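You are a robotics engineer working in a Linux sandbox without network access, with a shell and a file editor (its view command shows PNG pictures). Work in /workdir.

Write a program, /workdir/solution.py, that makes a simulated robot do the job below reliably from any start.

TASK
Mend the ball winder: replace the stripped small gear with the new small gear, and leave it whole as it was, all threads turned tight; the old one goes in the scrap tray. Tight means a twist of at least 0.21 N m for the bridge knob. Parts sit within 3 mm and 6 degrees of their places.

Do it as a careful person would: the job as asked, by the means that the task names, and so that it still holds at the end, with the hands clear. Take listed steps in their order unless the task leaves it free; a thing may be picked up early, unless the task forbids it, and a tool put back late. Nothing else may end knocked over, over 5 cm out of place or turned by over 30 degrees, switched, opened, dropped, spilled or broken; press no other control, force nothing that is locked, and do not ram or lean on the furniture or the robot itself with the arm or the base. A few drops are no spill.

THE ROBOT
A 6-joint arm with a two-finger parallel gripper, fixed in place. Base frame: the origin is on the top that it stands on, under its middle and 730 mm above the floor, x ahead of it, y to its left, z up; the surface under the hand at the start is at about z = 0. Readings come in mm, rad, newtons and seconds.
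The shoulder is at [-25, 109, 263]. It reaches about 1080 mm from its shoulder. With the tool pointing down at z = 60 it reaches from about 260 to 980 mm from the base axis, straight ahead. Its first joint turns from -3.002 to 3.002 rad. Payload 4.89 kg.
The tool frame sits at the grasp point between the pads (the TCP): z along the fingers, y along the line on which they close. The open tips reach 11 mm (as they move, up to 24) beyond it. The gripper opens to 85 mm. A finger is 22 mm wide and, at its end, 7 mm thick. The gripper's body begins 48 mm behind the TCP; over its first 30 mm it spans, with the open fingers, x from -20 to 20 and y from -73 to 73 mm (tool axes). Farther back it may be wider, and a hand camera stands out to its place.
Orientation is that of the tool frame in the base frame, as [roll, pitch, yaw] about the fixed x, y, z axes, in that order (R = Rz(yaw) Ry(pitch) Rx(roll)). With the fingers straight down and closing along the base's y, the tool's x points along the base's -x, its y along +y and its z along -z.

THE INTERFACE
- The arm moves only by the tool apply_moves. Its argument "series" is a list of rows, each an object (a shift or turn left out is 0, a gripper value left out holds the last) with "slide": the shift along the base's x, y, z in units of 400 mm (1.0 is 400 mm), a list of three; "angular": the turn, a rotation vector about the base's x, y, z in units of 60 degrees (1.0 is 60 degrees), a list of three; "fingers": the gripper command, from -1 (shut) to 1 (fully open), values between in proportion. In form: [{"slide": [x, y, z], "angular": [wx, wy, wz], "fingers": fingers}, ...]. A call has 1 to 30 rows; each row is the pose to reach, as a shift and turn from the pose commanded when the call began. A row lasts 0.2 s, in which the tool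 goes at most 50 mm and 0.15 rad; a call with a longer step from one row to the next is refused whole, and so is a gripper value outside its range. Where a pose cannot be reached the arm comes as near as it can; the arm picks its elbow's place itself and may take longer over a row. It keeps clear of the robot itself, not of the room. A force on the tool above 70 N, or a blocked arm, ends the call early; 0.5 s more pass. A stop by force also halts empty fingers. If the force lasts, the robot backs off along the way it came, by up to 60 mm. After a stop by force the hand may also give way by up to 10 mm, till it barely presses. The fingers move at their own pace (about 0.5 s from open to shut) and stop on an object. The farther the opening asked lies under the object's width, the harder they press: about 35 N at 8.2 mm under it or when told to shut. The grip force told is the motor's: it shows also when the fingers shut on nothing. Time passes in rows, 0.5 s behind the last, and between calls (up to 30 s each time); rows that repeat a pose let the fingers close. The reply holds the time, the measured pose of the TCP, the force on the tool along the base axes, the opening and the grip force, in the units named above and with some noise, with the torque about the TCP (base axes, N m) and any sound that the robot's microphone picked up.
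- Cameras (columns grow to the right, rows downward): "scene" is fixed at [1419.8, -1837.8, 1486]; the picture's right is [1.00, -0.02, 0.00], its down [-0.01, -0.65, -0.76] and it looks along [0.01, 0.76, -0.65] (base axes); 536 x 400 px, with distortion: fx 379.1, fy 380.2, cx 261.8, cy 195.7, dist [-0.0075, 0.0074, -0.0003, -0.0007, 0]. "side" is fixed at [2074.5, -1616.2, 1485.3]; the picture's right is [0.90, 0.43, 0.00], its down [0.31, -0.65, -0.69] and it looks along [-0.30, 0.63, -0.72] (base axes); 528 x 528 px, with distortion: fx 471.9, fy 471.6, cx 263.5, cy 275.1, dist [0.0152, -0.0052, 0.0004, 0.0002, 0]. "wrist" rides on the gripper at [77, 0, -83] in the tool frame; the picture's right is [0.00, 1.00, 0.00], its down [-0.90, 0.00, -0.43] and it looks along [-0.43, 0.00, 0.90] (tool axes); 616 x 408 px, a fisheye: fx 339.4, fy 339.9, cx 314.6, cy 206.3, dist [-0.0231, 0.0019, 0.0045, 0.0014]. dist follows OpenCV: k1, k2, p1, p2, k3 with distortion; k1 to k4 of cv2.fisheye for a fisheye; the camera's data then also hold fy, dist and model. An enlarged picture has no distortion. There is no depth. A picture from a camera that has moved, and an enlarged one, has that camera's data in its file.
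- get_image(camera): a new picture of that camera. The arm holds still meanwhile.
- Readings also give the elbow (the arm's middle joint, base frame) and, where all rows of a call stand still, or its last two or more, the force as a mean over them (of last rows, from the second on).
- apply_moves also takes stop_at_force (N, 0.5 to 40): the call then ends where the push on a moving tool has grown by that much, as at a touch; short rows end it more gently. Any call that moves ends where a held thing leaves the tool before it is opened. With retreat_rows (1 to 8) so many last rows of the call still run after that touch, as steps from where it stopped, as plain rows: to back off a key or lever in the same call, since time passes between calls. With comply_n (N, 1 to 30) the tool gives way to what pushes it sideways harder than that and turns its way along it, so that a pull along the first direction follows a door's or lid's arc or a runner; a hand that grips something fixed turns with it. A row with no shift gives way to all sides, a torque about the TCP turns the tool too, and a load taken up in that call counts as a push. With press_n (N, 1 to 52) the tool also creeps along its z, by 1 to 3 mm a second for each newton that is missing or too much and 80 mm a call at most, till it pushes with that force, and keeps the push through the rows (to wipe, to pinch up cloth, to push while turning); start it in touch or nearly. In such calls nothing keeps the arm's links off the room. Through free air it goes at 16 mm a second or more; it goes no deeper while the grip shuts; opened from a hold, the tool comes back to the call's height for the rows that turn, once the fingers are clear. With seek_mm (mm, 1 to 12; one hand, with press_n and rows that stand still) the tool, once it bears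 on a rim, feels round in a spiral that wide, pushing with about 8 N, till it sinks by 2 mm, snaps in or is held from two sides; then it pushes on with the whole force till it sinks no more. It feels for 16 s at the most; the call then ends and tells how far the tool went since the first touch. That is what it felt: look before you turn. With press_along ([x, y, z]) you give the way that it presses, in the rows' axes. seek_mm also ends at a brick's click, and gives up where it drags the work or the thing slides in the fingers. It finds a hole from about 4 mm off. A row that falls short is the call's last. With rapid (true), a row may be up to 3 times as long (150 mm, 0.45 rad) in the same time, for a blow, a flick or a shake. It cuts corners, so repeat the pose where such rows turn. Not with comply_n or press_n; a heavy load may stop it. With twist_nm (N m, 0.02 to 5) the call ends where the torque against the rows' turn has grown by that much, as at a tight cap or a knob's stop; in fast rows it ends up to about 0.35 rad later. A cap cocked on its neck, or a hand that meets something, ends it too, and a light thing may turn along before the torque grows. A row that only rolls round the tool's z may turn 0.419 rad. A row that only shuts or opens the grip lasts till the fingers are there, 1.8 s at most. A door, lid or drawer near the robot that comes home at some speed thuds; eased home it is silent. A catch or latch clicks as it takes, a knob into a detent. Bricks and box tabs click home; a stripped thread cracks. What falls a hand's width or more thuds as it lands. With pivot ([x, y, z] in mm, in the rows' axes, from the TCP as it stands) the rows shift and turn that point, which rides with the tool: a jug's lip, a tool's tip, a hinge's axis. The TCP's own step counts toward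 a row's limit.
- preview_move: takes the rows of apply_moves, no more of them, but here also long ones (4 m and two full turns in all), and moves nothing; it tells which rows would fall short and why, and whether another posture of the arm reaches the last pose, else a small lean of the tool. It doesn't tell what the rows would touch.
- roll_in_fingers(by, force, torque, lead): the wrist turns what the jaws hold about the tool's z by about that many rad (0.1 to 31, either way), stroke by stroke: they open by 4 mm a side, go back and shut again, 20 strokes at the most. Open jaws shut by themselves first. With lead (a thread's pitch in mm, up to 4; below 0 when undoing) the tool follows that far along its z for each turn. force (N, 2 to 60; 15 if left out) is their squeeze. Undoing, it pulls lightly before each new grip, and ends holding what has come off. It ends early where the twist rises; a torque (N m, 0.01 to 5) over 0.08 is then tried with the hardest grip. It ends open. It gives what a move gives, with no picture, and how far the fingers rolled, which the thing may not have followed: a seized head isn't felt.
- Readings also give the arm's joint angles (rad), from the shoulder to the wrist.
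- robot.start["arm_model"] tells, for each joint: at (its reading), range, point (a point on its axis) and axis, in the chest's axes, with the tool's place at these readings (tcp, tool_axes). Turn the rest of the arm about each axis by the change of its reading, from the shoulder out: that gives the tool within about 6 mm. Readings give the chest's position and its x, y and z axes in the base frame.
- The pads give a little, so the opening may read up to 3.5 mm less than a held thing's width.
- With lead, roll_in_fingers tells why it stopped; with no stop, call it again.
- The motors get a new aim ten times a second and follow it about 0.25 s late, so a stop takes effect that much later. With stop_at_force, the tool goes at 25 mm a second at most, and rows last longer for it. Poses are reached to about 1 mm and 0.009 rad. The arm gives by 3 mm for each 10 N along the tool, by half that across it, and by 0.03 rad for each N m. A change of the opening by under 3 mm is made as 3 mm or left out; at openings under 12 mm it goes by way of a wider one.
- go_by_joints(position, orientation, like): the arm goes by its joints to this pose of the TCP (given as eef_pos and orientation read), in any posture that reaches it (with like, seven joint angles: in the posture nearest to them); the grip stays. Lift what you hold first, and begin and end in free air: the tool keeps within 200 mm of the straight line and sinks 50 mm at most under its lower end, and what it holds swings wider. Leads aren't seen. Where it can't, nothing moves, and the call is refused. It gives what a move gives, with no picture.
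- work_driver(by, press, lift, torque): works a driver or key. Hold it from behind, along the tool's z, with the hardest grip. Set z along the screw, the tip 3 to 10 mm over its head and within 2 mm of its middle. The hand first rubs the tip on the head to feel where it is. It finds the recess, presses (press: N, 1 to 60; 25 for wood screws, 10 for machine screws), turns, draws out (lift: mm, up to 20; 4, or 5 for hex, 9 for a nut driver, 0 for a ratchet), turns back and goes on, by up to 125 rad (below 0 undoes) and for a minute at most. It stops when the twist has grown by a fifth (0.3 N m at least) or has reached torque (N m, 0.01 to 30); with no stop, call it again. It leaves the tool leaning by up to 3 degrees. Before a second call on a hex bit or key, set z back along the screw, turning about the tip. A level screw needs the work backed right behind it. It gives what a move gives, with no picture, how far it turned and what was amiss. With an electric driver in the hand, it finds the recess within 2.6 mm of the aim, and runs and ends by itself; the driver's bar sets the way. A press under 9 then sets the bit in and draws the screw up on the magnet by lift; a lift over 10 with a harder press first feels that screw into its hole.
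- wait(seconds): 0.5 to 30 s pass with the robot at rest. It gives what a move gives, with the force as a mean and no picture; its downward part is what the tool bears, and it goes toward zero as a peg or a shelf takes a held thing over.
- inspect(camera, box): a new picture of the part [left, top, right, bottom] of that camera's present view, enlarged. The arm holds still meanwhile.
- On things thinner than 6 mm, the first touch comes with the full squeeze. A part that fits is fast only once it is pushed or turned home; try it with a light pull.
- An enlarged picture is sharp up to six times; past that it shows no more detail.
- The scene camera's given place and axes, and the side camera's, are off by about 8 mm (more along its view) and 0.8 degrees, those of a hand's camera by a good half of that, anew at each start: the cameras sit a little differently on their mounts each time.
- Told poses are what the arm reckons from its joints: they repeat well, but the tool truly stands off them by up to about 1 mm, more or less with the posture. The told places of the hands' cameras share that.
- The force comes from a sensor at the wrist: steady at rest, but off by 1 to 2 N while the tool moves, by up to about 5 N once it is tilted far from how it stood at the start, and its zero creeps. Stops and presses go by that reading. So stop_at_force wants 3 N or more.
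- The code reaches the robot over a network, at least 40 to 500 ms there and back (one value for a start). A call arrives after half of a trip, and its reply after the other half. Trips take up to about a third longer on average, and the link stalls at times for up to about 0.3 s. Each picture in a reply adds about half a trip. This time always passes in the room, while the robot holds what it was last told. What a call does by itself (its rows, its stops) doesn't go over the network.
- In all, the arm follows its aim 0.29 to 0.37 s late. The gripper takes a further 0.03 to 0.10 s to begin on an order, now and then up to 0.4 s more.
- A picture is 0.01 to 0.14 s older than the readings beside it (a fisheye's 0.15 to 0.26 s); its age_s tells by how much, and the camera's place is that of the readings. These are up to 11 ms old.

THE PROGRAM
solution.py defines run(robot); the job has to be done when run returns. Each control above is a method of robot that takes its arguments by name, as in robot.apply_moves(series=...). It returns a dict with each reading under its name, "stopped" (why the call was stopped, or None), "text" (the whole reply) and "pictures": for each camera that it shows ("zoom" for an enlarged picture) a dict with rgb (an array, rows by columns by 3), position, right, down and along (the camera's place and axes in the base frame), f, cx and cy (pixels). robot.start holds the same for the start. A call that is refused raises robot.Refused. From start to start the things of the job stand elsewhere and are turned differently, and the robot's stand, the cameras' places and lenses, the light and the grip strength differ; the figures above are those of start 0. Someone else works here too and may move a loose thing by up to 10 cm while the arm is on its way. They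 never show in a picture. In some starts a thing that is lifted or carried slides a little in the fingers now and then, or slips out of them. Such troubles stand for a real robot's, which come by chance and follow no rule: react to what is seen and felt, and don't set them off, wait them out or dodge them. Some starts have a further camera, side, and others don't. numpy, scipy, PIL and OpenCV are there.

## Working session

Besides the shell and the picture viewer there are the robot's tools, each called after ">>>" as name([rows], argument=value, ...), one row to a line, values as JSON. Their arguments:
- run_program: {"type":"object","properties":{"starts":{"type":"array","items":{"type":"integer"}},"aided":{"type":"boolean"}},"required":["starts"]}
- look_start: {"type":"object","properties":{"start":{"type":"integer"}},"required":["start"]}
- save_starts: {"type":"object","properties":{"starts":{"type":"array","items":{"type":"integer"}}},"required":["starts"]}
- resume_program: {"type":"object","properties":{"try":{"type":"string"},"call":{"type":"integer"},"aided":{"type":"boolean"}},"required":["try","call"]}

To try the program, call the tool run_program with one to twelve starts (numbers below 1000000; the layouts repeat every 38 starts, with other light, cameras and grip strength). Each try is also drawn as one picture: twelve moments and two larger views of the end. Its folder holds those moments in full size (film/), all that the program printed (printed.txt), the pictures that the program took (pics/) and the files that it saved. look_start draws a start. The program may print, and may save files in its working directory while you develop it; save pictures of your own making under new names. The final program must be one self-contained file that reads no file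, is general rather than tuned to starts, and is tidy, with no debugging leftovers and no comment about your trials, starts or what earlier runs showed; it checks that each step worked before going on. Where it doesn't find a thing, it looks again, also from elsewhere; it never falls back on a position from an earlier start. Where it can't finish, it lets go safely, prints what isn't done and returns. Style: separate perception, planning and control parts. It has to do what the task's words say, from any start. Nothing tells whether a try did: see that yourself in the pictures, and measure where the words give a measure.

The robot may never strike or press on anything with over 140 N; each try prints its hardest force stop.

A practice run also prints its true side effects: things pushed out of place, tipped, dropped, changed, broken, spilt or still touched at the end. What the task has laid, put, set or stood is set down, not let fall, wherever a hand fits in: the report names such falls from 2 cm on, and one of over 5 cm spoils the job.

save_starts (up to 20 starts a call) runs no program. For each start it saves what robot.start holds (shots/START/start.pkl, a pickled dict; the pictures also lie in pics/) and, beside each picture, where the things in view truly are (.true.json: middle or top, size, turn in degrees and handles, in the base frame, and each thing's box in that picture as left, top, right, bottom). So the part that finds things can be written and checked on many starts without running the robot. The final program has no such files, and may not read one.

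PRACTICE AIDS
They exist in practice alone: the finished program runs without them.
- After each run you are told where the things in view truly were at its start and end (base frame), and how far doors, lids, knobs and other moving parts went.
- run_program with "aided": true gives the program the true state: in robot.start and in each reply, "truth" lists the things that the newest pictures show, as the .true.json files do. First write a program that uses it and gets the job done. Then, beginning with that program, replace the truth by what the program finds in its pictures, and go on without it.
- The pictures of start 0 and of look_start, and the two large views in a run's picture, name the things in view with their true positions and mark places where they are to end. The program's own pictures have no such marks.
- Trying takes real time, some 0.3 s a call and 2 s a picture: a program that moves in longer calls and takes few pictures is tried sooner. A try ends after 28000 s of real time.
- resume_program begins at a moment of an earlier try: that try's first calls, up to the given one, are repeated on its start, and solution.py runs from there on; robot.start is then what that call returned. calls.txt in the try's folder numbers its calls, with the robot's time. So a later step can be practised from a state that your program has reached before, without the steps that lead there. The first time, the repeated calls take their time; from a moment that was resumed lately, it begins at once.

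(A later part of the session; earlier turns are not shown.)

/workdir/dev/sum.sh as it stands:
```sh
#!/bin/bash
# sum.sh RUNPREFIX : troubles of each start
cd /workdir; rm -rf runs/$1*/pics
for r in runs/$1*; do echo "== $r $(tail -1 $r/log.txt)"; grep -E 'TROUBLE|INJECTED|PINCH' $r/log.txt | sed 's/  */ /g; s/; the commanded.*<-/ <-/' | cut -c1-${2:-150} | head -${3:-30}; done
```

```bash
cd /workdir; dev/sum.sh 029; cat src/a_geometry.py src/b_shapes.py
```

```text
== runs/029_start5001 [815 1854s] cpu 234.202330766
[88 183s] INJECTED DROP platter 2 12
[89 190s] TROUBLE it slipped from the fingers <- move/park/travel/fly/follow/run/call
[105 217s] grasp platter [379.5 396.6 33.1] [-4.9 0. ] w 57.809511711803104 rest lean 2 PINCH
[136 275s] INJECTED DROP crank 4 10
[137 282s] TROUBLE it slipped from the fingers <- move/park/travel/fly/follow/run/call
[233 529s] TROUBLE the crank was not found <- <module>/run/run/move/recover/find
[249 562s] grasp crank [358.6 556. 36.3] [168.5 0. ] w 65.64912805888073 rest lean 16 PINCH
[457 1043s] INJECTED DROP new gear 5 12
[458 1048s] TROUBLE it slipped from the fingers <- put_on/line_up/travel/fly/follow/run/call
[623 1432s] TROUBLE its thread does not take <- <module>/run/run/move/put_on/screw_on
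== runs/029_start5004 [677 1518s] cpu 92.83848550100001
[50 117s] INJECTED DROP end cap 3 14
[51 124s] TROUBLE it slipped from the fingers <- move/park/travel/fly/follow/run/call
[78 175s] INJECTED DROP end cap 2 16
[79 182s] TROUBLE it slipped from the fingers <- move/park/travel/fly/follow/run/call
[412 892s] INJECTED DROP left bridge knob 10 20
[413 899s] TROUBLE it slipped from the fingers <- put_on/line_up/travel/fly/follow/run/call
== runs/029_start5005 [692 1524s] cpu 243.00100676099999
[177 376s] INJECTED DROP right bridge knob 5 20
[178 384s] TROUBLE it slipped from the fingers <- move/park/travel/fly/follow/run/call
[205 439s] INJECTED DROP right bridge knob 7 19
[206 447s] TROUBLE it slipped from the fingers <- move/park/travel/fly/follow/run/call
[222 473s] grasp right bridge knob [395.6 404.9 38.7] [-59.9 -30. ] w 28.007613772621763 rest lean 4 PINCH
[490 1089s] INJECTED DROP right bridge knob 12 25
[491 1096s] TROUBLE it slipped from the fingers <- put_on/line_up/travel/fly/follow/run/call
[507 1123s] grasp right bridge knob [286.4 419.5 93.6] [-29.5 20. ] w 28.153258303845934 rest lean 0 PINCH
[516 1149s] TROUBLE it has to be set down and taken anew <- <module>/run/run/move/put_on/line_up/aim
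== runs/029_start5007 [712 1347s] cpu 94.890699723
[331 616s] INJECTED DROP gear bridge 2 11
[332 620s] TROUBLE it slipped from the fingers <- put_on/line_up/travel/fly/follow/run/call
[559 1103s] INJECTED DROP platter 7 13
[560 1108s] TROUBLE it slipped from the fingers <- put_on/line_up/travel/fly/follow/run/call
[576 1131s] grasp platter [281.2 296.4 40.5] [-90.3 10. ] w 57.823660873161344 rest lean 4 PINCH
[587 1149s] TROUBLE it has to be set down and taken anew <- <module>/run/run/move/put_on/line_up/aim
[606 1176s] INJECTED DROP platter 5 12
[607 1181s] TROUBLE it slipped from the fingers <- put_on/line_up/travel/fly/follow/run/call
[623 1203s] grasp platter [360. 410.6 39.8] [ 0.9 20. ] w 57.62652989923872 rest lean 1 PINCH
[634 1220s] TROUBLE it has to be set down and taken anew <- <module>/run/run/move/put_on/line_up/aim
== runs/029_start5008 [708 1394s] cpu 115.41830033
[177 334s] INJECTED DROP right bridge knob 12 20
[178 342s] TROUBLE it slipped from the fingers <- move/park/travel/fly/follow/run/call
[194 365s] grasp right bridge knob [323.3 450.6 34.8] [21. 60.] w 27.702181197958936 rest lean 0 PINCH
[335 640s] INJECTED DROP new gear 7 14
[336 645s] TROUBLE it slipped from the fingers <- put_on/line_up/travel/fly/follow/run/call
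[352 668s] grasp new gear [318.6 404.2 68.6] [-0.4 0. ] w 21.479870444233484 rest lean 0 PINCH
[359 693s] grasp new gear [323.1 403.8 67.7] [-0. 20.] w 21.49845260085119 rest lean 0 PINCH
[370 706s] TROUBLE it has to be set down and taken anew <- <module>/run/run/move/put_on/line_up/aim
[444 824s] INJECTED DROP left bridge knob 11 20
[445 830s] TROUBLE it slipped from the fingers <- put_on/line_up/travel/fly/follow/run/call
== runs/029_start5009 [732 1501s] cpu 220.023624058
[177 333s] INJECTED DROP right bridge knob 10 20
[178 341s] TROUBLE it slipped from the fingers <- move/park/travel/fly/follow/run/call
[275 528s] INJECTED DROP left bridge knob 11 20
[276 536s] TROUBLE it slipped from the fingers <- move/park/travel/fly/follow/run/call
[292 560s] grasp left bridge knob [307.8 284.9 33.7] [ 49. -10.] w 28.29776138371357 rest lean 103 PINCH
[308 593s] grasp left bridge knob [392. 295.5 33.4] [ -7.5 -20. ] w 28.141377656919346 rest lean 97 PINCH
[319 616s] INJECTED DROP left bridge knob 4 16
[320 651s] TROUBLE it slipped from the fingers <- move/park/travel/fly/follow/run/call
[336 674s] grasp left bridge knob [357. 262.8 33.2] [-18.1 -20. ] w 27.91862934566479 rest lean 98 PINCH
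[347 698s] TROUBLE it does not come off <- _run_module_as_main/_run_code/<module>/run/run/move/take
[358 736s] TROUBLE it does not stand upright yet <- <module>/run/run/move/recover/park
[372 755s] grasp left bridge knob [251.4 162.8 37.1] [111.3 30. ] w 28.044307499562002 rest lean 15 PINCH
== runs/029_start5010 [712 1360s] cpu 244.227695817
[177 321s] INJECTED DROP right bridge knob 14 23
[178 328s] TROUBLE it slipped from the fingers <- move/park/travel/fly/follow/run/call
[194 351s] grasp right bridge knob [430.4 239.6 33.8] [-50.3 -10. ] w 27.924499203973173 rest lean 103 PINCH
[213 406s] TROUBLE it does not stand upright yet <- _run_module_as_main/_run_code/<module>/run/run/move/park
[227 426s] grasp right bridge knob [315.3 156.4 35.7] [-44.7 -20. ] w 28.135617955258482 rest lean 7 PINCH
[238 447s] INJECTED DROP right bridge knob 8 14
[239 482s] TROUBLE it slipped from the fingers <- move/park/travel/fly/follow/run/call
[255 504s] grasp right bridge knob [284.2 228.8 35.3] [31.6 10. ] w 28.14612135248175 rest lean 0 PINCH
[524 1011s] INJECTED DROP right bridge knob 2 20
[525 1015s] TROUBLE it slipped from the fingers <- put_on/line_up/travel/fly/follow/run/call
== runs/029_start5011 [802 1653s] cpu 195.184836863
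[69 138s] INJECTED DROP winding cone 6 15
[70 144s] TROUBLE it slipped from the fingers <- move/park/travel/fly/follow/run/call
[86 170s] grasp winding cone [379.6 589.8 41. ] [-77.5 -20. ] w 39.85449730842154 rest lean 10 PINCH
[335 668s] INJECTED DROP new gear 5 12
[336 673s] TROUBLE it slipped from the fingers <- put_on/line_up/travel/fly/follow/run/call
[761 1580s] INJECTED DROP end cap 3 13
[762 1584s] TROUBLE it slipped from the fingers <- put_on/line_up/travel/fly/follow/run/call
"""Mend the ball winder: swap its stripped small gear for the new one.

The file has five parts: geometry, the shapes of the things, perception, planning and control.
Lengths are in mm and forces in N. A pose is a 4 x 4 matrix in the robot's base frame.
"""
from contextlib import suppress
from dataclasses import dataclass, replace
from functools import cached_property, lru_cache, partial
from itertools import chain, compress, islice, product

import cv2
import numpy as np
from scipy.spatial import ConvexHull
from scipy.spatial.transform import Rotation

# ======================================================================================
# Geometry
# ======================================================================================

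UP = np.array([0.0, 0.0, 1.0])
LEVEL = np.eye(4)
DOWN = np.diag([-1.0, 1.0, -1.0, 1.0])
EXACT, ROUGH = 0.15, 2.0   # how well a solid is known; the outline of a rough one is not fitted
UPRIGHT = 6.0   # a thing that leans by fewer degrees counts as upright
RANDOM = np.random.default_rng(0)


def unit(vectors):
    return vectors / (np.linalg.norm(vectors, axis=-1, keepdims=True) + 1e-12)


def all_round(count):
    """Directions spread evenly over the sphere."""
    rise, around = np.linspace(-1, 1, 2 * count + 1)[1::2], np.pi * (3 - np.sqrt(5)) * np.arange(count)
    return np.c_[np.sqrt(1 - rise ** 2) * np.cos(around), np.sqrt(1 - rise ** 2) * np.sin(around), rise]


DIRECTIONS = all_round(200)


def nudge(steps):
    """The pose of a shift and a rotation vector, given as six numbers; or many such poses."""
    rows = np.array(steps, float).reshape(-1, 6)
    poses = np.tile(LEVEL, (len(rows), 1, 1))
    poses[:, :3, :3], poses[:, :3, 3] = Rotation.from_rotvec(rows[:, 3:]).as_matrix(), rows[:, :3]
    return poses.reshape(*np.shape(steps)[:-1], 4, 4)


def shift(x=0.0, y=0.0, z=0.0):
    return nudge([x, y, z, 0, 0, 0])


def twist(rotvec):
    return nudge([0, 0, 0, *rotvec])


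def turn(axis, degrees):
    return twist(np.radians(degrees) * np.eye(3)["xyz".index(axis)])


def inverse(pose):
    return np.linalg.inv(pose)


def apply(pose, points):
    """Points placed by a pose, or by each of many poses."""
    placed = np.atleast_2d(points) @ np.swapaxes(pose[..., :3, :3], -1, -2) + pose[..., None, :3, 3]
    return placed if np.ndim(points) > 1 else placed[..., 0, :]


def origin(pose):
    return pose[..., :3, 3].copy()


def raised(pose, height):
    return shift(z=height) @ pose


def facing(azimuth, tilt=0.0):
    """A turn of the tool: straight down, then tilted so that the wrist lies toward the azimuth."""
    return turn("z", azimuth) @ turn("y", tilt) @ DOWN


def heading(pose, axis="x"):
    """The direction of one of a pose's axes seen from above, in degrees."""
    x, y = pose[:2, "xyz".index(axis)]
    return np.degrees(np.arctan2(y, x))


def lean(pose):
    """The angle between a pose's z axis and the vertical, in degrees."""
    return np.degrees(np.arccos(np.clip(pose[..., 2, 2], -1, 1)))


def levelled(pose):
    return shift(*origin(pose)) @ turn("z", heading(pose))


def wrapped(degrees, period=360.0):
    return (degrees + period / 2) % period - period / 2


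def between(start, end):
    """The shift and the rotation vector, in base axes, that lead from one pose to another."""
    return origin(end) - origin(start), Rotation.from_matrix(end[:3, :3] @ start[:3, :3].T).as_rotvec()


def moved(pose, slide, rotvec=(0, 0, 0)):
    """A pose shifted, and turned about its own origin, in base axes."""
    return shift(*(origin(pose) + slide)) @ twist(rotvec) @ shift(*-origin(pose)) @ pose


def blend(start, end, share):
    slide, rotvec = between(start, end)
    return moved(start, share * slide, share * rotvec)


def distance(first, second):
    return np.linalg.norm(origin(first) - origin(second))


def angle(first, second):
    return np.degrees(np.linalg.norm(between(first, second)[1]))


def alike(first, second, mm, degrees):
    return distance(first, second) < mm and angle(first, second) < degrees


def circle(radius, z, at=(0, 0), count=48):
    around = np.linspace(0, 2 * np.pi, count, endpoint=False)
    return np.c_[at[0] + radius * np.cos(around), at[1] + radius * np.sin(around), np.full(count, float(z))]


class Piece:
    """A convex solid. The real surface lies within `slack` of it; a colour overrides that of the whole thing."""

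    def __init__(self, points, slack=EXACT, colour=None):
        self.hull = ConvexHull(points)
        self.points = self.hull.points[self.hull.vertices]
        self.planes = np.unique(self.hull.equations.round(3), axis=0)
        self.slack, self.colour = slack, colour

    def depth(self, points):
        """How deep the points lie in the solid; below 0 outside."""
        return -(points @ self.planes[:, :3].T + self.planes[:, 3]).max(axis=-1)

    def hides(self, points, eye, grown):
        """Which of the sight lines from the points to the eye pass through the solid."""
        start = points @ self.planes[:, :3].T + self.planes[:, 3] - grown
        slope = (eye - points) @ self.planes[:, :3].T + 1e-9
        crossing = -start / slope
        enters = np.where(slope < 0, crossing, 0).max(axis=1, initial=0)
        leaves = np.where(slope > 0, crossing, 1).min(axis=1, initial=1)
        return enters < leaves

    def outline(self, eye):
        """The segments that bound the solid as the eye sees it."""
        front = self.hull.equations @ np.r_[eye, 1] > 0
        face, corner = np.nonzero(front[:, None] & ~front[self.hull.neighbors])
        return self.hull.points[self.hull.simplices[face[:, None], (corner[:, None] + [1, 2]) % 3]]

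    def patches(self, size):
        """The surface cut into patches: their middles, and their outward normals times their areas."""
        corners, count = self.hull.points[self.hull.simplices], 20000
        areas = np.linalg.norm(np.cross(corners[:, 1] - corners[:, 0], corners[:, 2] - corners[:, 0]), axis=1)
        faces = RANDOM.choice(len(areas), count, p=areas / areas.sum())
        points = (RANDOM.dirichlet([1, 1, 1], count)[..., None] * corners[faces]).sum(axis=1)
        normals = self.hull.equations[faces, :3]
        kinds = (points + 0.6 * size * normals) // size
        _, patch, members = np.unique(kinds, axis=0, return_inverse=True, return_counts=True)
        sums = np.transpose([np.bincount(patch.ravel(), column) for column in np.c_[points, normals].T])
        return sums[:, :3] / members[:, None], sums[:, 3:] * self.hull.area / count

    @cached_property
    def skin(self):
        """Points all over the surface."""
        low, high = self.points.min(axis=0), self.points.max(axis=0)
        axes = [np.linspace(a, b, int((b - a) / 6) + 2) for a, b in zip(low, high)]
        grid = np.stack(np.meshgrid(*axes), axis=-1).reshape(-1, 3)
        depth = self.depth(grid)
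        return np.vstack([self.points, grid[(depth > -0.5) & (depth < 6)]])


def lathe(profile, at=(0, 0), slack=EXACT, colour=None):
    """An upright solid of revolution from (radius, height) pairs."""
    count = 48 if slack < ROUGH else 16
    return Piece(np.vstack([circle(radius, z, at, count) for radius, z in profile]), slack, colour)


def block(xs, ys, zs, bevel=0.0, slack=EXACT):
    corners = np.array([(x, y, z) for x in xs for y in ys for z in zs], float)
    inward = bevel * np.sign(corners.mean(axis=0) - corners)
    return Piece(np.vstack([corners + inward * (1 - axis) for axis in np.eye(3)]), slack)


@dataclass(frozen=True, eq=False)
class Shape:
    """Convex pieces, and marks: closed lines on their surface that show as edges."""
    pieces: tuple
    marks: tuple = ()

    @cached_property
    def skin(self):
        return np.vstack([piece.skin for piece in self.pieces])

    @cached_property
    def middle(self):
        return (self.skin.min(axis=0) + self.skin.max(axis=0)) / 2

    def reversed(self, axis):
        """Half a turn about an axis through its middle."""
        return shift(*self.middle) @ turn(axis, 180) @ shift(*-self.middle)

    @cached_property
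    def size(self):
        """About how wide it looks."""
        return np.sqrt(sum(piece.hull.area for piece in self.pieces) / 4)

    @cached_property
    def hull(self):
        """Points that span it."""
        points = np.vstack([piece.points for piece in self.pieces])
        return points[ConvexHull(points).vertices]

    @cached_property
    def patches(self):
        """The outside in patches: their middles, their normals times their areas, and their pieces' numbers."""
        patches = [piece.patches(min(self.size / 5.5, 14)) for piece in self.pieces]
        middles, normals = (np.vstack(column) for column in zip(*patches))
        numbers = np.repeat(range(len(patches)), [len(patch[0]) for patch in patches])
        bare = np.all([(piece.depth(middles + 0.3 * unit(normals)) < 0) | (numbers == number)
                       for number, piece in enumerate(self.pieces)], axis=0)
        return middles[bare], normals[bare], numbers[bare]

    @cached_property
    def halo(self):
        """A point a little outside each patch."""
        middles, normals, _ = self.patches
        return middles + min(0.15 * self.size, 10) * unit(normals)

    @cached_property
    def exposure(self):
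        """From each of the DIRECTIONS: how large each patch looks, and which halo points lie round the silhouette."""
        middles, normals, _ = self.patches

        def hidden(points, eye):
            return np.any([piece.hides(points, eye, 0) for piece in self.pieces], axis=0)

        areas = [np.maximum(normals @ way, 0) * ~hidden(middles + unit(normals), 1e4 * way) for way in DIRECTIONS]
        round_it = [~hidden(self.halo - 1e3 * way, 1e4 * way) for way in DIRECTIONS]
        return np.float32(areas), np.float32(round_it * np.linalg.norm(normals, axis=1))


# Maps of the bench are square arrays over this level grid.
CELL, GRID_REACH = 2.0, 1000.0
GRID = np.stack(np.meshgrid(*[np.arange(-GRID_REACH, GRID_REACH, CELL)] * 2), axis=-1)


def cells(points):
    """The column and row, not rounded, under each point."""
    return (points[..., :2] + GRID_REACH) / CELL


def under(chart, points):
    column, row = np.moveaxis(np.clip(np.rint(cells(points)), 0, len(chart) - 1).astype(int), -1, 0)
    return chart[row, column]


def paint(chart, places, value, margin=0.0):
    """Fill the convex hull of some (column, row) places, grown by a margin in mm."""
    hull = cv2.convexHull(np.int32(np.rint(places * 16)))
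    cv2.fillConvexPoly(chart, hull, float(value), shift=4)
    if margin:
        cv2.polylines(chart, [hull], True, float(value), round(2 * margin / CELL), shift=4)




# ======================================================================================
# The things. Each stands on its own z = 0, round ones about their z axis.
# The winder's x runs from the tall shaft to the wooden gear, its y away from the front.
# ======================================================================================

MAT_TOP = 9.0
TRAY_FLOOR = 4.0
TEETH = 22
THREAD_PITCH = 1.25
SPINDLE_X, LEFT_STUD_X, RIGHT_STUD_X = 95.0, -68.0, 180.0
SHAFT_TIP, SPINDLE_TIP, STUD_TIP = 167.0, 72.0, 69.0
FRONT = -90.0
SWEEP = (25.0, 155.0)   # the azimuths, from the front, between which a hand on a knob clears the tall shaft
LEAD = THREAD_PITCH * np.ptp(SWEEP) / 360   # a knob's travel in one such sweep


def fingertip(opening):
    """How far the fingertips stand beyond the TCP."""
    return np.sqrt(57.5 ** 2 - (opening / 2 - 5.7) ** 2) - 33


@lru_cache(maxsize=None)
def hand(opening):
    """The gripper, its camera and the wrist in the tool frame."""
    tip, gap = fingertip(opening), opening / 2
    knuckle = 62 + 0.13 * opening
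    pieces = [
        block((-20, 20), (-38, 38), (-103, -48), slack=ROUGH),
        lathe([(38, -103), (38, -150), (48, -190), (48, -290)], slack=ROUGH),
        block((-53, -31), (-15, 15), (-121, -84), slack=ROUGH),
        Piece([(x, y, z) for x, z in ((75, -116), (97, -105), (86, -84), (65, -94), (35, -125), (35, -100))
               for y in (-14, 14)], slack=ROUGH),
    ]
    for side in (-1, 1):
        finger = [(gap, tip), (gap + 7, tip), (gap + 14, tip - 18), (gap + 16, tip - 45), (gap, tip - 45)]
        links = [(gap + 2, tip - 42), (gap + 23, tip - 42), (knuckle, -66), (knuckle, -80), (10, -80), (10, -55)]
        pieces.append(Piece([(x, side * y, z) for y, z in finger for x in (-11.5, 11.5)], slack=ROUGH))
        pieces.append(Piece([(x, side * y, z) for y, z in links for x in (-18, 18)], slack=ROUGH))
    return Shape(tuple(pieces))


def cog(z):
    """The line round the small gear's teeth."""
    flanks = [(24.56, -5.56), (28.94, -2.22), (28.94, 2.22), (24.56, 5.56)]
    return np.array([apply(turn("z", offset + 360 * tooth / TEETH), (radius, 0, z))
                     for tooth in range(TEETH) for radius, offset in flanks])


def rounded_square(half, radius, z):
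    corners = apply(turn("z", 7.5), circle(radius, z, count=24))
    return corners + (half - radius) * np.sign(corners) * [1, 1, 0]


def from_above(height, x=0.0, azimuth=FRONT):
    return shift(x, 0, height) @ facing(azimuth)


def from_the_front(height, width):
    """A slanting grasp that keeps the hand beside the tall shaft; the fingertips' lower edge is at the height."""
    return shift(0, 1, height) @ facing(FRONT, 55) @ shift(11, 0, -fingertip(width))


@dataclass(frozen=True, eq=False)
class Thing:
    name: str
    shape: Shape
    colour: tuple   # bounds on warmth, pinkness and brightness; see View.colours
    period: float   # the turn in degrees after which it looks the same; 0 if it is round

    @property
    def colours(self):
        return [piece.colour or self.colour for piece in self.shape.pieces]

    def middle(self, pose):
        return apply(pose, self.shape.middle)


@dataclass(frozen=True, eq=False)
class Part(Thing):
    home: np.ndarray    # its pose in the winder
    tips: tuple         # the heights in the winder of the tips of the posts that it goes on
    grasp: np.ndarray   # the tool's usual pose in the part's frame
    width: float        # between the pads at that grasp
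    handles: tuple      # the points at which it can be pinched when it lies otherwise
    joint: str = "slides"   # or "snaps", or "screws"
    lying: float = 90.0     # its lean when it lies on its side


GREEN = ((-0.15, 0.13), (-0.15, 0.08), (-1.2, 0.5))
BLACK = ((-0.1, 0.4), (0.14, 0.4), (-2.5, 0.15))
WHITE = ((-0.15, 0.3), (0.14, 0.32), (0.1, 1.5))
GREY = ((-0.15, 0.17), (0.14, 0.32), (-1.2, 1.5))
CREAM = ((0.14, 0.58), (0.04, 0.17), (-0.2, 1.5))
BEECH = ((0.22, 1.0), (-0.08, 0.15), (-0.7, 1.5))
BRASS = ((0.6, 2.5), (-1.0, -0.05), (-1.4, 1.2))
BROWN = ((0.25, 1.0), (0.22, 0.42), (-1.0, 0.4))
RED = ((0.4, 2.0), (0.45, 1.5), (-1.2, 0.6))
WARM = ((0.2, 2.5), (-1.0, 1.5), (-2.5, 1.5))

WINDER = Thing("winder", Shape((
    block((-109.4, 199.5), (-71.7, 71.7), (8, 25)),
    *(lathe([(6, 0), (6, 8)], (x, y), ROUGH) for x in (-95, 185) for y in (-57, 57)),
    lathe([(5, 25), (5, 156)]),
    lathe([(3.5, 156), (3.5, SHAFT_TIP)], slack=ROUGH),
    lathe([(68, 25), (68, 37)], (SPINDLE_X, 0), slack=ROUGH),
    lathe([(11, 37), (11, 60)], (SPINDLE_X, 0), slack=ROUGH),
    lathe([(6.4, 61), (6.4, SPINDLE_TIP - 1)], (SPINDLE_X, 0)),
    lathe([(8, 25), (8, 47), (4, STUD_TIP)], (LEFT_STUD_X, 0), slack=ROUGH),
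    lathe([(8, 25), (8, 47), (4, STUD_TIP)], (RIGHT_STUD_X, 0), slack=ROUGH),
    lathe([(3, 25), (3, 105)], (-97.5, 58), slack=ROUGH),
    lathe([(12, 105), (12, 128)], (-97.5, 58), slack=ROUGH),
)), WARM, 360)
TRAY_WALL = [(x, y, z) for half, z in ((50, 0), (54.5, 27.5)) for x in (half - 2, half) for y in (2 - half, half - 2)]
TRAY = Thing("scrap tray", Shape(
    (block((-49, 49), (-49, 49), (0, TRAY_FLOOR), slack=ROUGH),
     *(Piece(apply(turn("z", side), TRAY_WALL), ROUGH) for side in (0, 90, 180, 270))),
    (rounded_square(54.3, 6.5, 28),)), GREY, 90)

CAP = Part(
    "end cap", Shape((lathe([(10.4, 0), (11, 0.7), (11, 12.6), (8.6, 14.6), (4.4, 16)]),)), BLACK, 0,
    shift(z=157), (SHAFT_TIP,), from_above(26), 22, ((0, 0, 8),), "snaps")
CONE = Part(
    "winding cone", Shape((lathe([(21, 0), (22, 1), (15, 83), (14, 84)]),), (circle(5.5, 82.5), circle(5.5, 1))),
    CREAM, 0, shift(z=71), (SHAFT_TIP,), from_above(75), 35, ((0, 0, 55), (0, 0, 30), (0, 0, 72)))
PLATTER = Part(
    "platter", Shape((lathe([(28, 0), (29, 1), (29, 9), (28, 10)]),), (circle(5.5, 9), circle(5.5, 1))), RED, 0,
    shift(z=61), (SHAFT_TIP,), from_the_front(1.5, 58), 58, ((0, 0, 7),))
CRANK_SHAPE = Shape((
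    lathe([(10, 0), (11, 1), (11, 11.7), (10, 12.7)]),
    block((-6.6, 6.6), (-53.7, -8), (3, 11.5)),
    lathe([(6.5, 12), (8.5, 35), (8, 45), (4.7, 49.5)], (0, -47.7), colour=BEECH),
), (circle(6.9, 11.3),))
CRANK = Part(
    "crank", CRANK_SHAPE, BLACK, 360,
    shift(SPINDLE_X, 0, 61), (SPINDLE_TIP,), from_above(26), 22, ((0, 0, 8), (0, -47.7, 34), (0, -25, 7)), "snaps")
KNOB_SHAPE = Shape((
    lathe([(13, 5), (14.1, 7), (14.1, 16.6), (13, 18)], slack=0.4),
    lathe([(7.5, 0), (7.5, 5), (6.6, 18.05)], colour=BRASS),
), (circle(13, 18), circle(6.67, 18)))
LEFT_KNOB, RIGHT_KNOB = (
    Part(name, KNOB_SHAPE, BLACK, 0,
         shift(x, 0, 57), (STUD_TIP,), from_above(30, 0, FRONT + SWEEP[0]), 26.5, ((0, 0, 12),), "screws")
    for name, x in (("left bridge knob", LEFT_STUD_X), ("right bridge knob", RIGHT_STUD_X)))
BRIDGE_SHAPE = Shape((block((-84.3, 196.3), (-22, 22), (0, 10), bevel=0.7),), (
    *(circle(11.6, 10, (x, 0)) for x in (0, SPINDLE_X)),
    *(circle(4.3, 10, (x, 0)) for x in (LEFT_STUD_X, RIGHT_STUD_X))))
BRIDGE = Part(
    "gear bridge", BRIDGE_SHAPE, BROWN, 360, shift(z=47), (SHAFT_TIP, SPINDLE_TIP),
    from_above(23, 75, FRONT - 90), 44, tuple((x, 0, 7) for x in (56, 20, 92, -16, 128)))
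GEAR_SHAPE = Shape((
    lathe([(27.5, 0.5), (27.5, 11.5)], slack=ROUGH),
    lathe([(11, 11.5), (11, 35), (10, 36)]),
), (cog(12), cog(0), circle(5.17, 35), circle(5.17, 0)))
OLD_GEAR, NEW_GEAR = (
    Part(name, GEAR_SHAPE, colour, 360 / TEETH,
         shift(z=25), (SHAFT_TIP,), from_the_front(14.5, 22), 22, ((0, 0, 27), (0, 0, 8)), lying=127)
    for name, colour in (("stripped gear", BRASS), ("new gear", WHITE)))

COVERING = (CAP, CONE, PLATTER, CRANK, RIGHT_KNOB, LEFT_KNOB, BRIDGE)
# The leaflet's stand behind the mat, as steps in the winder's frame.
BACKDROP = Shape(tuple(block((-190, 290), (near, 380), (0, top), slack=ROUGH)
                       for near, top in ((140, 110), (180, 170), (220, 225), (260, 280), (300, 340))))
```

```bash
cd /workdir; cat src/c_perception.py src/d_scene.py
```

```text
# ======================================================================================
# Perception
# ======================================================================================

def tool_pose(reading):
    return shift(*reading["eef_pos"]) @ twist(Rotation.from_euler("xyz", reading["orientation"]).as_rotvec())


def camera_pose(picture):
    axes = np.c_[picture["right"], picture["down"], picture["along"]]
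    return shift(*picture["position"]) @ twist(Rotation.from_matrix(axes).as_rotvec())


class View:
    """A picture of the wrist camera. `mount` corrects the camera's told pose."""

    def __init__(self, picture, tool, opening, mount):
        self.rgb = np.asarray(picture["rgb"], np.uint8)
        self.told = camera_pose(picture)
        self.focal = np.array([picture["f"], picture.get("fy", picture["f"])])
        self.centre = np.array([picture["cx"], picture["cy"]])
        self.fisheye = list(picture["dist"]) if picture.get("model") == "fisheye" else None
        self.tool, self.opening, self.mount = tool, opening, mount
        self.load = []   # the shape and pose of what the hand holds, once that is known
        smooth = cv2.GaussianBlur(self.rgb.astype(np.float32), (0, 0), 0.9 if self.fisheye else 1.5)
        self.lab = cv2.cvtColor(smooth / 255, cv2.COLOR_RGB2Lab) * np.float32([1, 1.3, 1])

    @cached_property
    def colours(self):
        """Each pixel's warmth, pinkness and brightness, as logarithms and measured against the mat."""
        red, green, blue = cv2.split(np.log(cv2.GaussianBlur(np.float32(self.rgb), (0, 0), 1.3) + 4))
        colours = np.dstack([red - blue, red + blue - 2 * green, green])
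        greenest = red - green < np.percentile(red - green, 4) + 0.04
        return colours - np.median(colours[greenest], axis=0)

    @lru_cache(maxsize=12)
    def shows(self, colour):
        """Which pixels have a colour. Those that are overexposed may have any light one."""
        light = colour[2][1] >= 1.5
        return within(self.colours, colour) | (light & (cv2.blur(self.rgb.max(axis=2), (3, 3)) > 246))

    @property
    def camera(self):
        return self.told @ self.mount

    def project(self, points, camera=None):
        local = apply(inverse(self.camera if camera is None else camera), points)
        across, depth = local[..., :2], local[..., 2:]
        if not self.fisheye:
            return self.centre + self.focal * across / np.maximum(depth, 1e-3)
        radius = np.hypot(across[..., :1], across[..., 1:]) + 1e-9
        off_axis = np.arctan2(radius, depth)
        bent = off_axis * np.polyval([*self.fisheye[::-1], 1], off_axis ** 2)
        return self.centre + self.focal * across * (bent / radius)

    def contains(self, pixels, border=3):
        return ((pixels > border) & (pixels < np.array(self.rgb.shape[1::-1]) - 1 - border)).all(axis=1)

    def visible(self, points, others=()):
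        """Which points are hidden neither by the hand nor by the other (shape, pose) pairs."""
        shown = self.contains(self.project(points))
        blockers = [(hand(round(self.opening)), self.tool, 1.0)] + [(*other, -0.4) for other in (*others, *self.load)]
        for shape, pose, grown in blockers:
            local, eye = apply(inverse(pose), points), apply(inverse(pose), origin(self.camera))
            for piece in shape.pieces:
                if piece.depth(eye) < -15:
                    shown[shown] = ~piece.hides(local[shown], eye, grown)
        return shown

    def owners(self, solids):
        """For each pixel, a number for the piece of a (shape, pose) pair that it shows; 1 for the hand, else 0."""
        chart = np.zeros(self.rgb.shape[:2], np.uint8)
        skins = [apply(pose, piece.skin) for shape, pose in solids for piece in shape.pieces]
        numbered = list(enumerate(sorted(skins, key=lambda skin: skin[:, 2].max()), start=2))
        numbered += [(1, apply(self.tool, piece.skin)) for piece in hand(round(self.opening)).pieces[-4:]]
        numbered += [(1, apply(pose, piece.skin)) for shape, pose in self.load for piece in shape.pieces]
        for number, skin in numbered:
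            ahead = skin[apply(inverse(self.camera), skin)[:, 2] > 5]
            if len(ahead):
                paint(chart, self.project(ahead), number, 3)
        return chart


def sample(image, pixels):
    pixels = np.float32(pixels)
    return cv2.remap(image, pixels[..., 0], pixels[..., 1], cv2.INTER_LINEAR, borderMode=cv2.BORDER_REPLICATE)


def pick(image, pixels, *channels):
    """An image's values at the nearest pixels."""
    column, row = np.moveaxis(np.clip(pixels + 0.5, 0, np.array(image.shape[1::-1]) - 1).astype(int), -1, 0)
    return image[(row, column, *channels)]


def within(colours, bounds):
    low, high = np.moveaxis(np.float32(bounds), -1, 0)
    return ((colours > low) & (colours < high)).all(axis=-1)


def edge_points(view, shape, pose, others):
    """Visible points, evenly spaced in the picture, on a shape's edges; and the edges' directions and slack."""
    eye = apply(inverse(pose), origin(view.camera))
    lines = [(piece.outline(eye), piece.slack) for piece in shape.pieces if piece.slack < ROUGH]
    lines += [(np.stack([mark, np.roll(mark, -1, axis=0)], axis=1), EXACT) for mark in shape.marks]
    starts, ends = np.vstack([segments for segments, _ in lines]).transpose(1, 0, 2)
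    slack = np.concatenate([np.full(len(segments), slack) for segments, slack in lines])
    lengths = view.focal[0] * np.linalg.norm(unit(ends - eye) - unit(starts - eye), axis=1)
    stations = np.arange(1.0, lengths.sum(), 3.0 if view.fisheye else 6.0)
    leg = np.searchsorted(np.cumsum(lengths), stations)
    points = ends[leg] + (starts - ends)[leg] * ((np.cumsum(lengths)[leg] - stations) / lengths[leg])[:, None]
    shown = view.visible(apply(pose, points + 2.0 * unit(eye - points)), [(shape, pose), *others])
    return points[shown], unit(ends - starts)[leg][shown], slack[leg][shown]


@dataclass
class Edges:
    """Points of a shape, each with the nearby edge of a picture that it should lie on."""
    view: View
    points: np.ndarray
    normals: np.ndarray
    targets: np.ndarray
    noise: np.ndarray
    strength: np.ndarray

    def misses(self, pose, camera):
        """The distances to the edges, in units of the noise to be expected."""
        pixels = self.view.project(apply(pose, self.points), camera)
        return ((pixels - self.targets) * self.normals).sum(axis=1) / self.noise


def match_edges(view, shape, pose, others, reach):
    """Search across a shape's projected edges, `reach` mm to either side, for the picture's edges."""
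    points, directions, slack = edge_points(view, shape, pose, others)
    if len(points) < 8:
        return None
    pixels = view.project(apply(pose, points))
    along = unit(view.project(apply(pose, points + 0.1 * directions)) - pixels)
    normals = np.c_[along[:, 1], -along[:, 0]]
    scale = view.focal[0] / np.linalg.norm(apply(pose, points) - origin(view.camera), axis=1)
    span = np.maximum(reach * scale, 2.5)
    offsets = np.arange(-np.ceil(span.max()) - 2, np.ceil(span.max()) + 2.1, 0.5)
    across = pixels[:, None] + offsets[:, None] * normals[:, None]
    profile = sum(sample(view.lab, across + side * along[:, None]) for side in (-1.5, 0, 1.5)) / 3
    steep = np.linalg.norm(profile[:, 4:] - profile[:, :-4], axis=2) / 2
    offsets, rows = offsets[2:-2], np.arange(len(points))
    crest = (steep > np.roll(steep, 1, axis=1)) & (steep >= np.roll(steep, -1, axis=1))
    crest[:, [0, -1]] = False
    merit = crest * np.sqrt(steep) * np.exp(-(offsets / span[:, None]) ** 2)
    best = np.clip(merit.argmax(axis=1), 1, len(offsets) - 2)
    before, peak, after = (steep[rows, best + k] for k in (-1, 0, 1))
    found = offsets[best] + np.clip(0.25 * (after - before) / np.maximum(2 * peak - before - after, 1e-6), -0.5, 0.5)
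    strength = np.clip((peak - 0.6) / 1.5, 0, 1) * crest[rows, best]
    return Edges(view, points, normals, pixels + found[:, None] * normals, np.hypot(0.35, slack * scale), strength)


@dataclass
class Fit:
    pose: np.ndarray
    support: float
    mount: np.ndarray


POSSIBLE, SURE, LIKELY, CERTAIN = 0.3, 0.5, 0.7, 0.85   # grades of support
NO_FIT = Fit(LEVEL, 0.0, LEVEL)


def best_of(fits):
    return max(fits, key=lambda fit: fit.support, default=NO_FIT)


def fit_edges(views, shapes, pose, freedom, reaches, others=(), pivot=None, mount_freedom=(0,) * 6):
    """Move a group of shapes until its edges lie on those of the pictures.

    `shapes` holds (shape, pose in the group) pairs. `freedom` tells how far the group may be off,
    in mm and degrees along and about the axes of `pivot`; `mount_freedom` the same for the camera.
    `support` in the result is the share of visible edge points that the pictures confirm.
    """
    spread = np.r_[freedom, mount_freedom] * np.tile(np.repeat([1, np.pi / 180], 3), 2)
    free = np.flatnonzero(spread)
    pivot = pose if pivot is None else pivot
    relative, first_mount = inverse(pivot) @ pose, views[0].mount

    def unpack(values):
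        step = np.zeros(12)
        step[free] = values * spread[free]
        return pivot @ nudge(step[:6]) @ relative, first_mount @ nudge(step[6:])

    def misses(values):
        group, mount = unpack(values)
        return np.concatenate([edges.misses(group @ place, edges.view.told @ mount) for edges, place in matches])

    values, support = np.zeros(len(free)), 0.0
    for reach in reaches:
        group, mount = unpack(values)
        placed = [(shape, group @ place) for shape, place in shapes]
        matches = []
        for view in views:
            view.mount = mount
            for index, (shape, place) in enumerate(shapes):
                edges = match_edges(view, shape, group @ place, [*others, *placed[:index], *placed[index + 1:]], reach)
                matches += [(edges, place)] if edges else []
        if not matches:
            return Fit(pose, 0.0, first_mount)
        strength = np.concatenate([edges.strength for edges, _ in matches])
        slopes = np.stack([misses(values + step) - misses(values) for step in 1e-3 * np.eye(len(free))], axis=1) / 1e-3
        for width in np.geomspace(max(3 * reach, 1.5), max(0.6 * reach, 1.0), 6):
            errors = misses(values)
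            weighted = slopes.T * (0.1 * strength / (1 + (errors / width) ** 2) ** 2)
            values = values - np.linalg.solve(weighted @ slopes + np.eye(len(free)), weighted @ errors + values)
        support = np.mean((np.abs(misses(values)) < 2.5) * strength)
    return Fit(unpack(values)[0], support, unpack(values)[1])



class Scene:
    """What is known of the bench: where the things and the mat are."""

    def __init__(self):
        self.poses = {}
        self.fixtures = []
        self.mat = np.zeros(GRID.shape[:2], np.uint8)

    def home(self, part):
        return self.poses[WINDER] @ part.home

    def height_on_post(self, part):
        """How far above its home a part is on its post; None if it is elsewhere."""
        if not isinstance(part, Part) or part not in self.poses:
            return None
        *aside, height = origin(inverse(self.home(part)) @ self.poses[part])
        threaded = np.hypot(*aside) < 4 and lean(self.poses[part]) < UPRIGHT
        return height if threaded and -4 < height < part.tips[0] - part.home[2, 3] + 2 else None

    def is_home(self, part):
        height = self.height_on_post(part)
        return height is not None and abs(height) < 2.0

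    def put(self, thing, pose):
        """Note a thing's pose. The winder takes along what is on its posts."""
        if thing is WINDER and WINDER in self.poses:
            for part in [part for part in self.poses if self.height_on_post(part) is not None]:
                self.poses[part] = pose @ inverse(self.poses[WINDER]) @ self.poses[part]
        self.poses[thing] = pose

    def members(self, thing):
        """The things that are seen as one with a thing, each with its pose in that thing's frame."""
        return {thing: LEVEL} | {part: part.home for part in self.poses if thing is WINDER and self.is_home(part)}

    def solids(self, without=()):
        return [(thing.shape, pose) for thing, pose in self.poses.items() if thing not in without] + self.fixtures

    def room(self, points):
        """How far, at least, some points are from the mat and from all things."""
        gaps = [-piece.depth(apply(inverse(pose), points)) for shape, pose in self.solids() for piece in shape.pieces]
        return np.min([points[..., 2] - MAT_TOP, *gaps], axis=0)

    def relief(self, margin=0.0, without=(), extra=()):
        """A map of the heights of the bench and all on it, each thing widened by the margin."""
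        chart = np.float32(self.mat * MAT_TOP if self.mat.any() else self.mat + MAT_TOP)
        pieces = [apply(pose, piece.points) for shape, pose in [*self.solids(without), *extra]
                  for piece in shape.pieces if shape not in without]
        for points in sorted(pieces, key=lambda points: points[:, 2].max()):
            paint(chart, cells(points), points[:, 2].max(), margin)
        return chart

    def map_mat(self, views):
        points = np.c_[GRID[2::4, 2::4].reshape(-1, 2), np.full(self.mat.size // 16, MAT_TOP)]
        green = np.zeros(len(points), bool)
        for view in views:
            eye = origin(view.camera)
            seen = np.linalg.norm(points - eye, axis=1) < 2 * eye[2]
            seen[seen] = view.visible(points[seen])
            green |= seen & pick(view.shows(GREEN), view.project(points))
        green = cv2.morphologyEx(np.uint8(green).reshape(len(GRID) // 4, -1), cv2.MORPH_OPEN, np.ones((3, 3)))
        _, labels, stats, _ = cv2.connectedComponentsWithStats(green)
        paint(self.mat, cells(points[labels.ravel() == 1 + stats[1:, cv2.CC_STAT_AREA].argmax()]), 1, 2)
```

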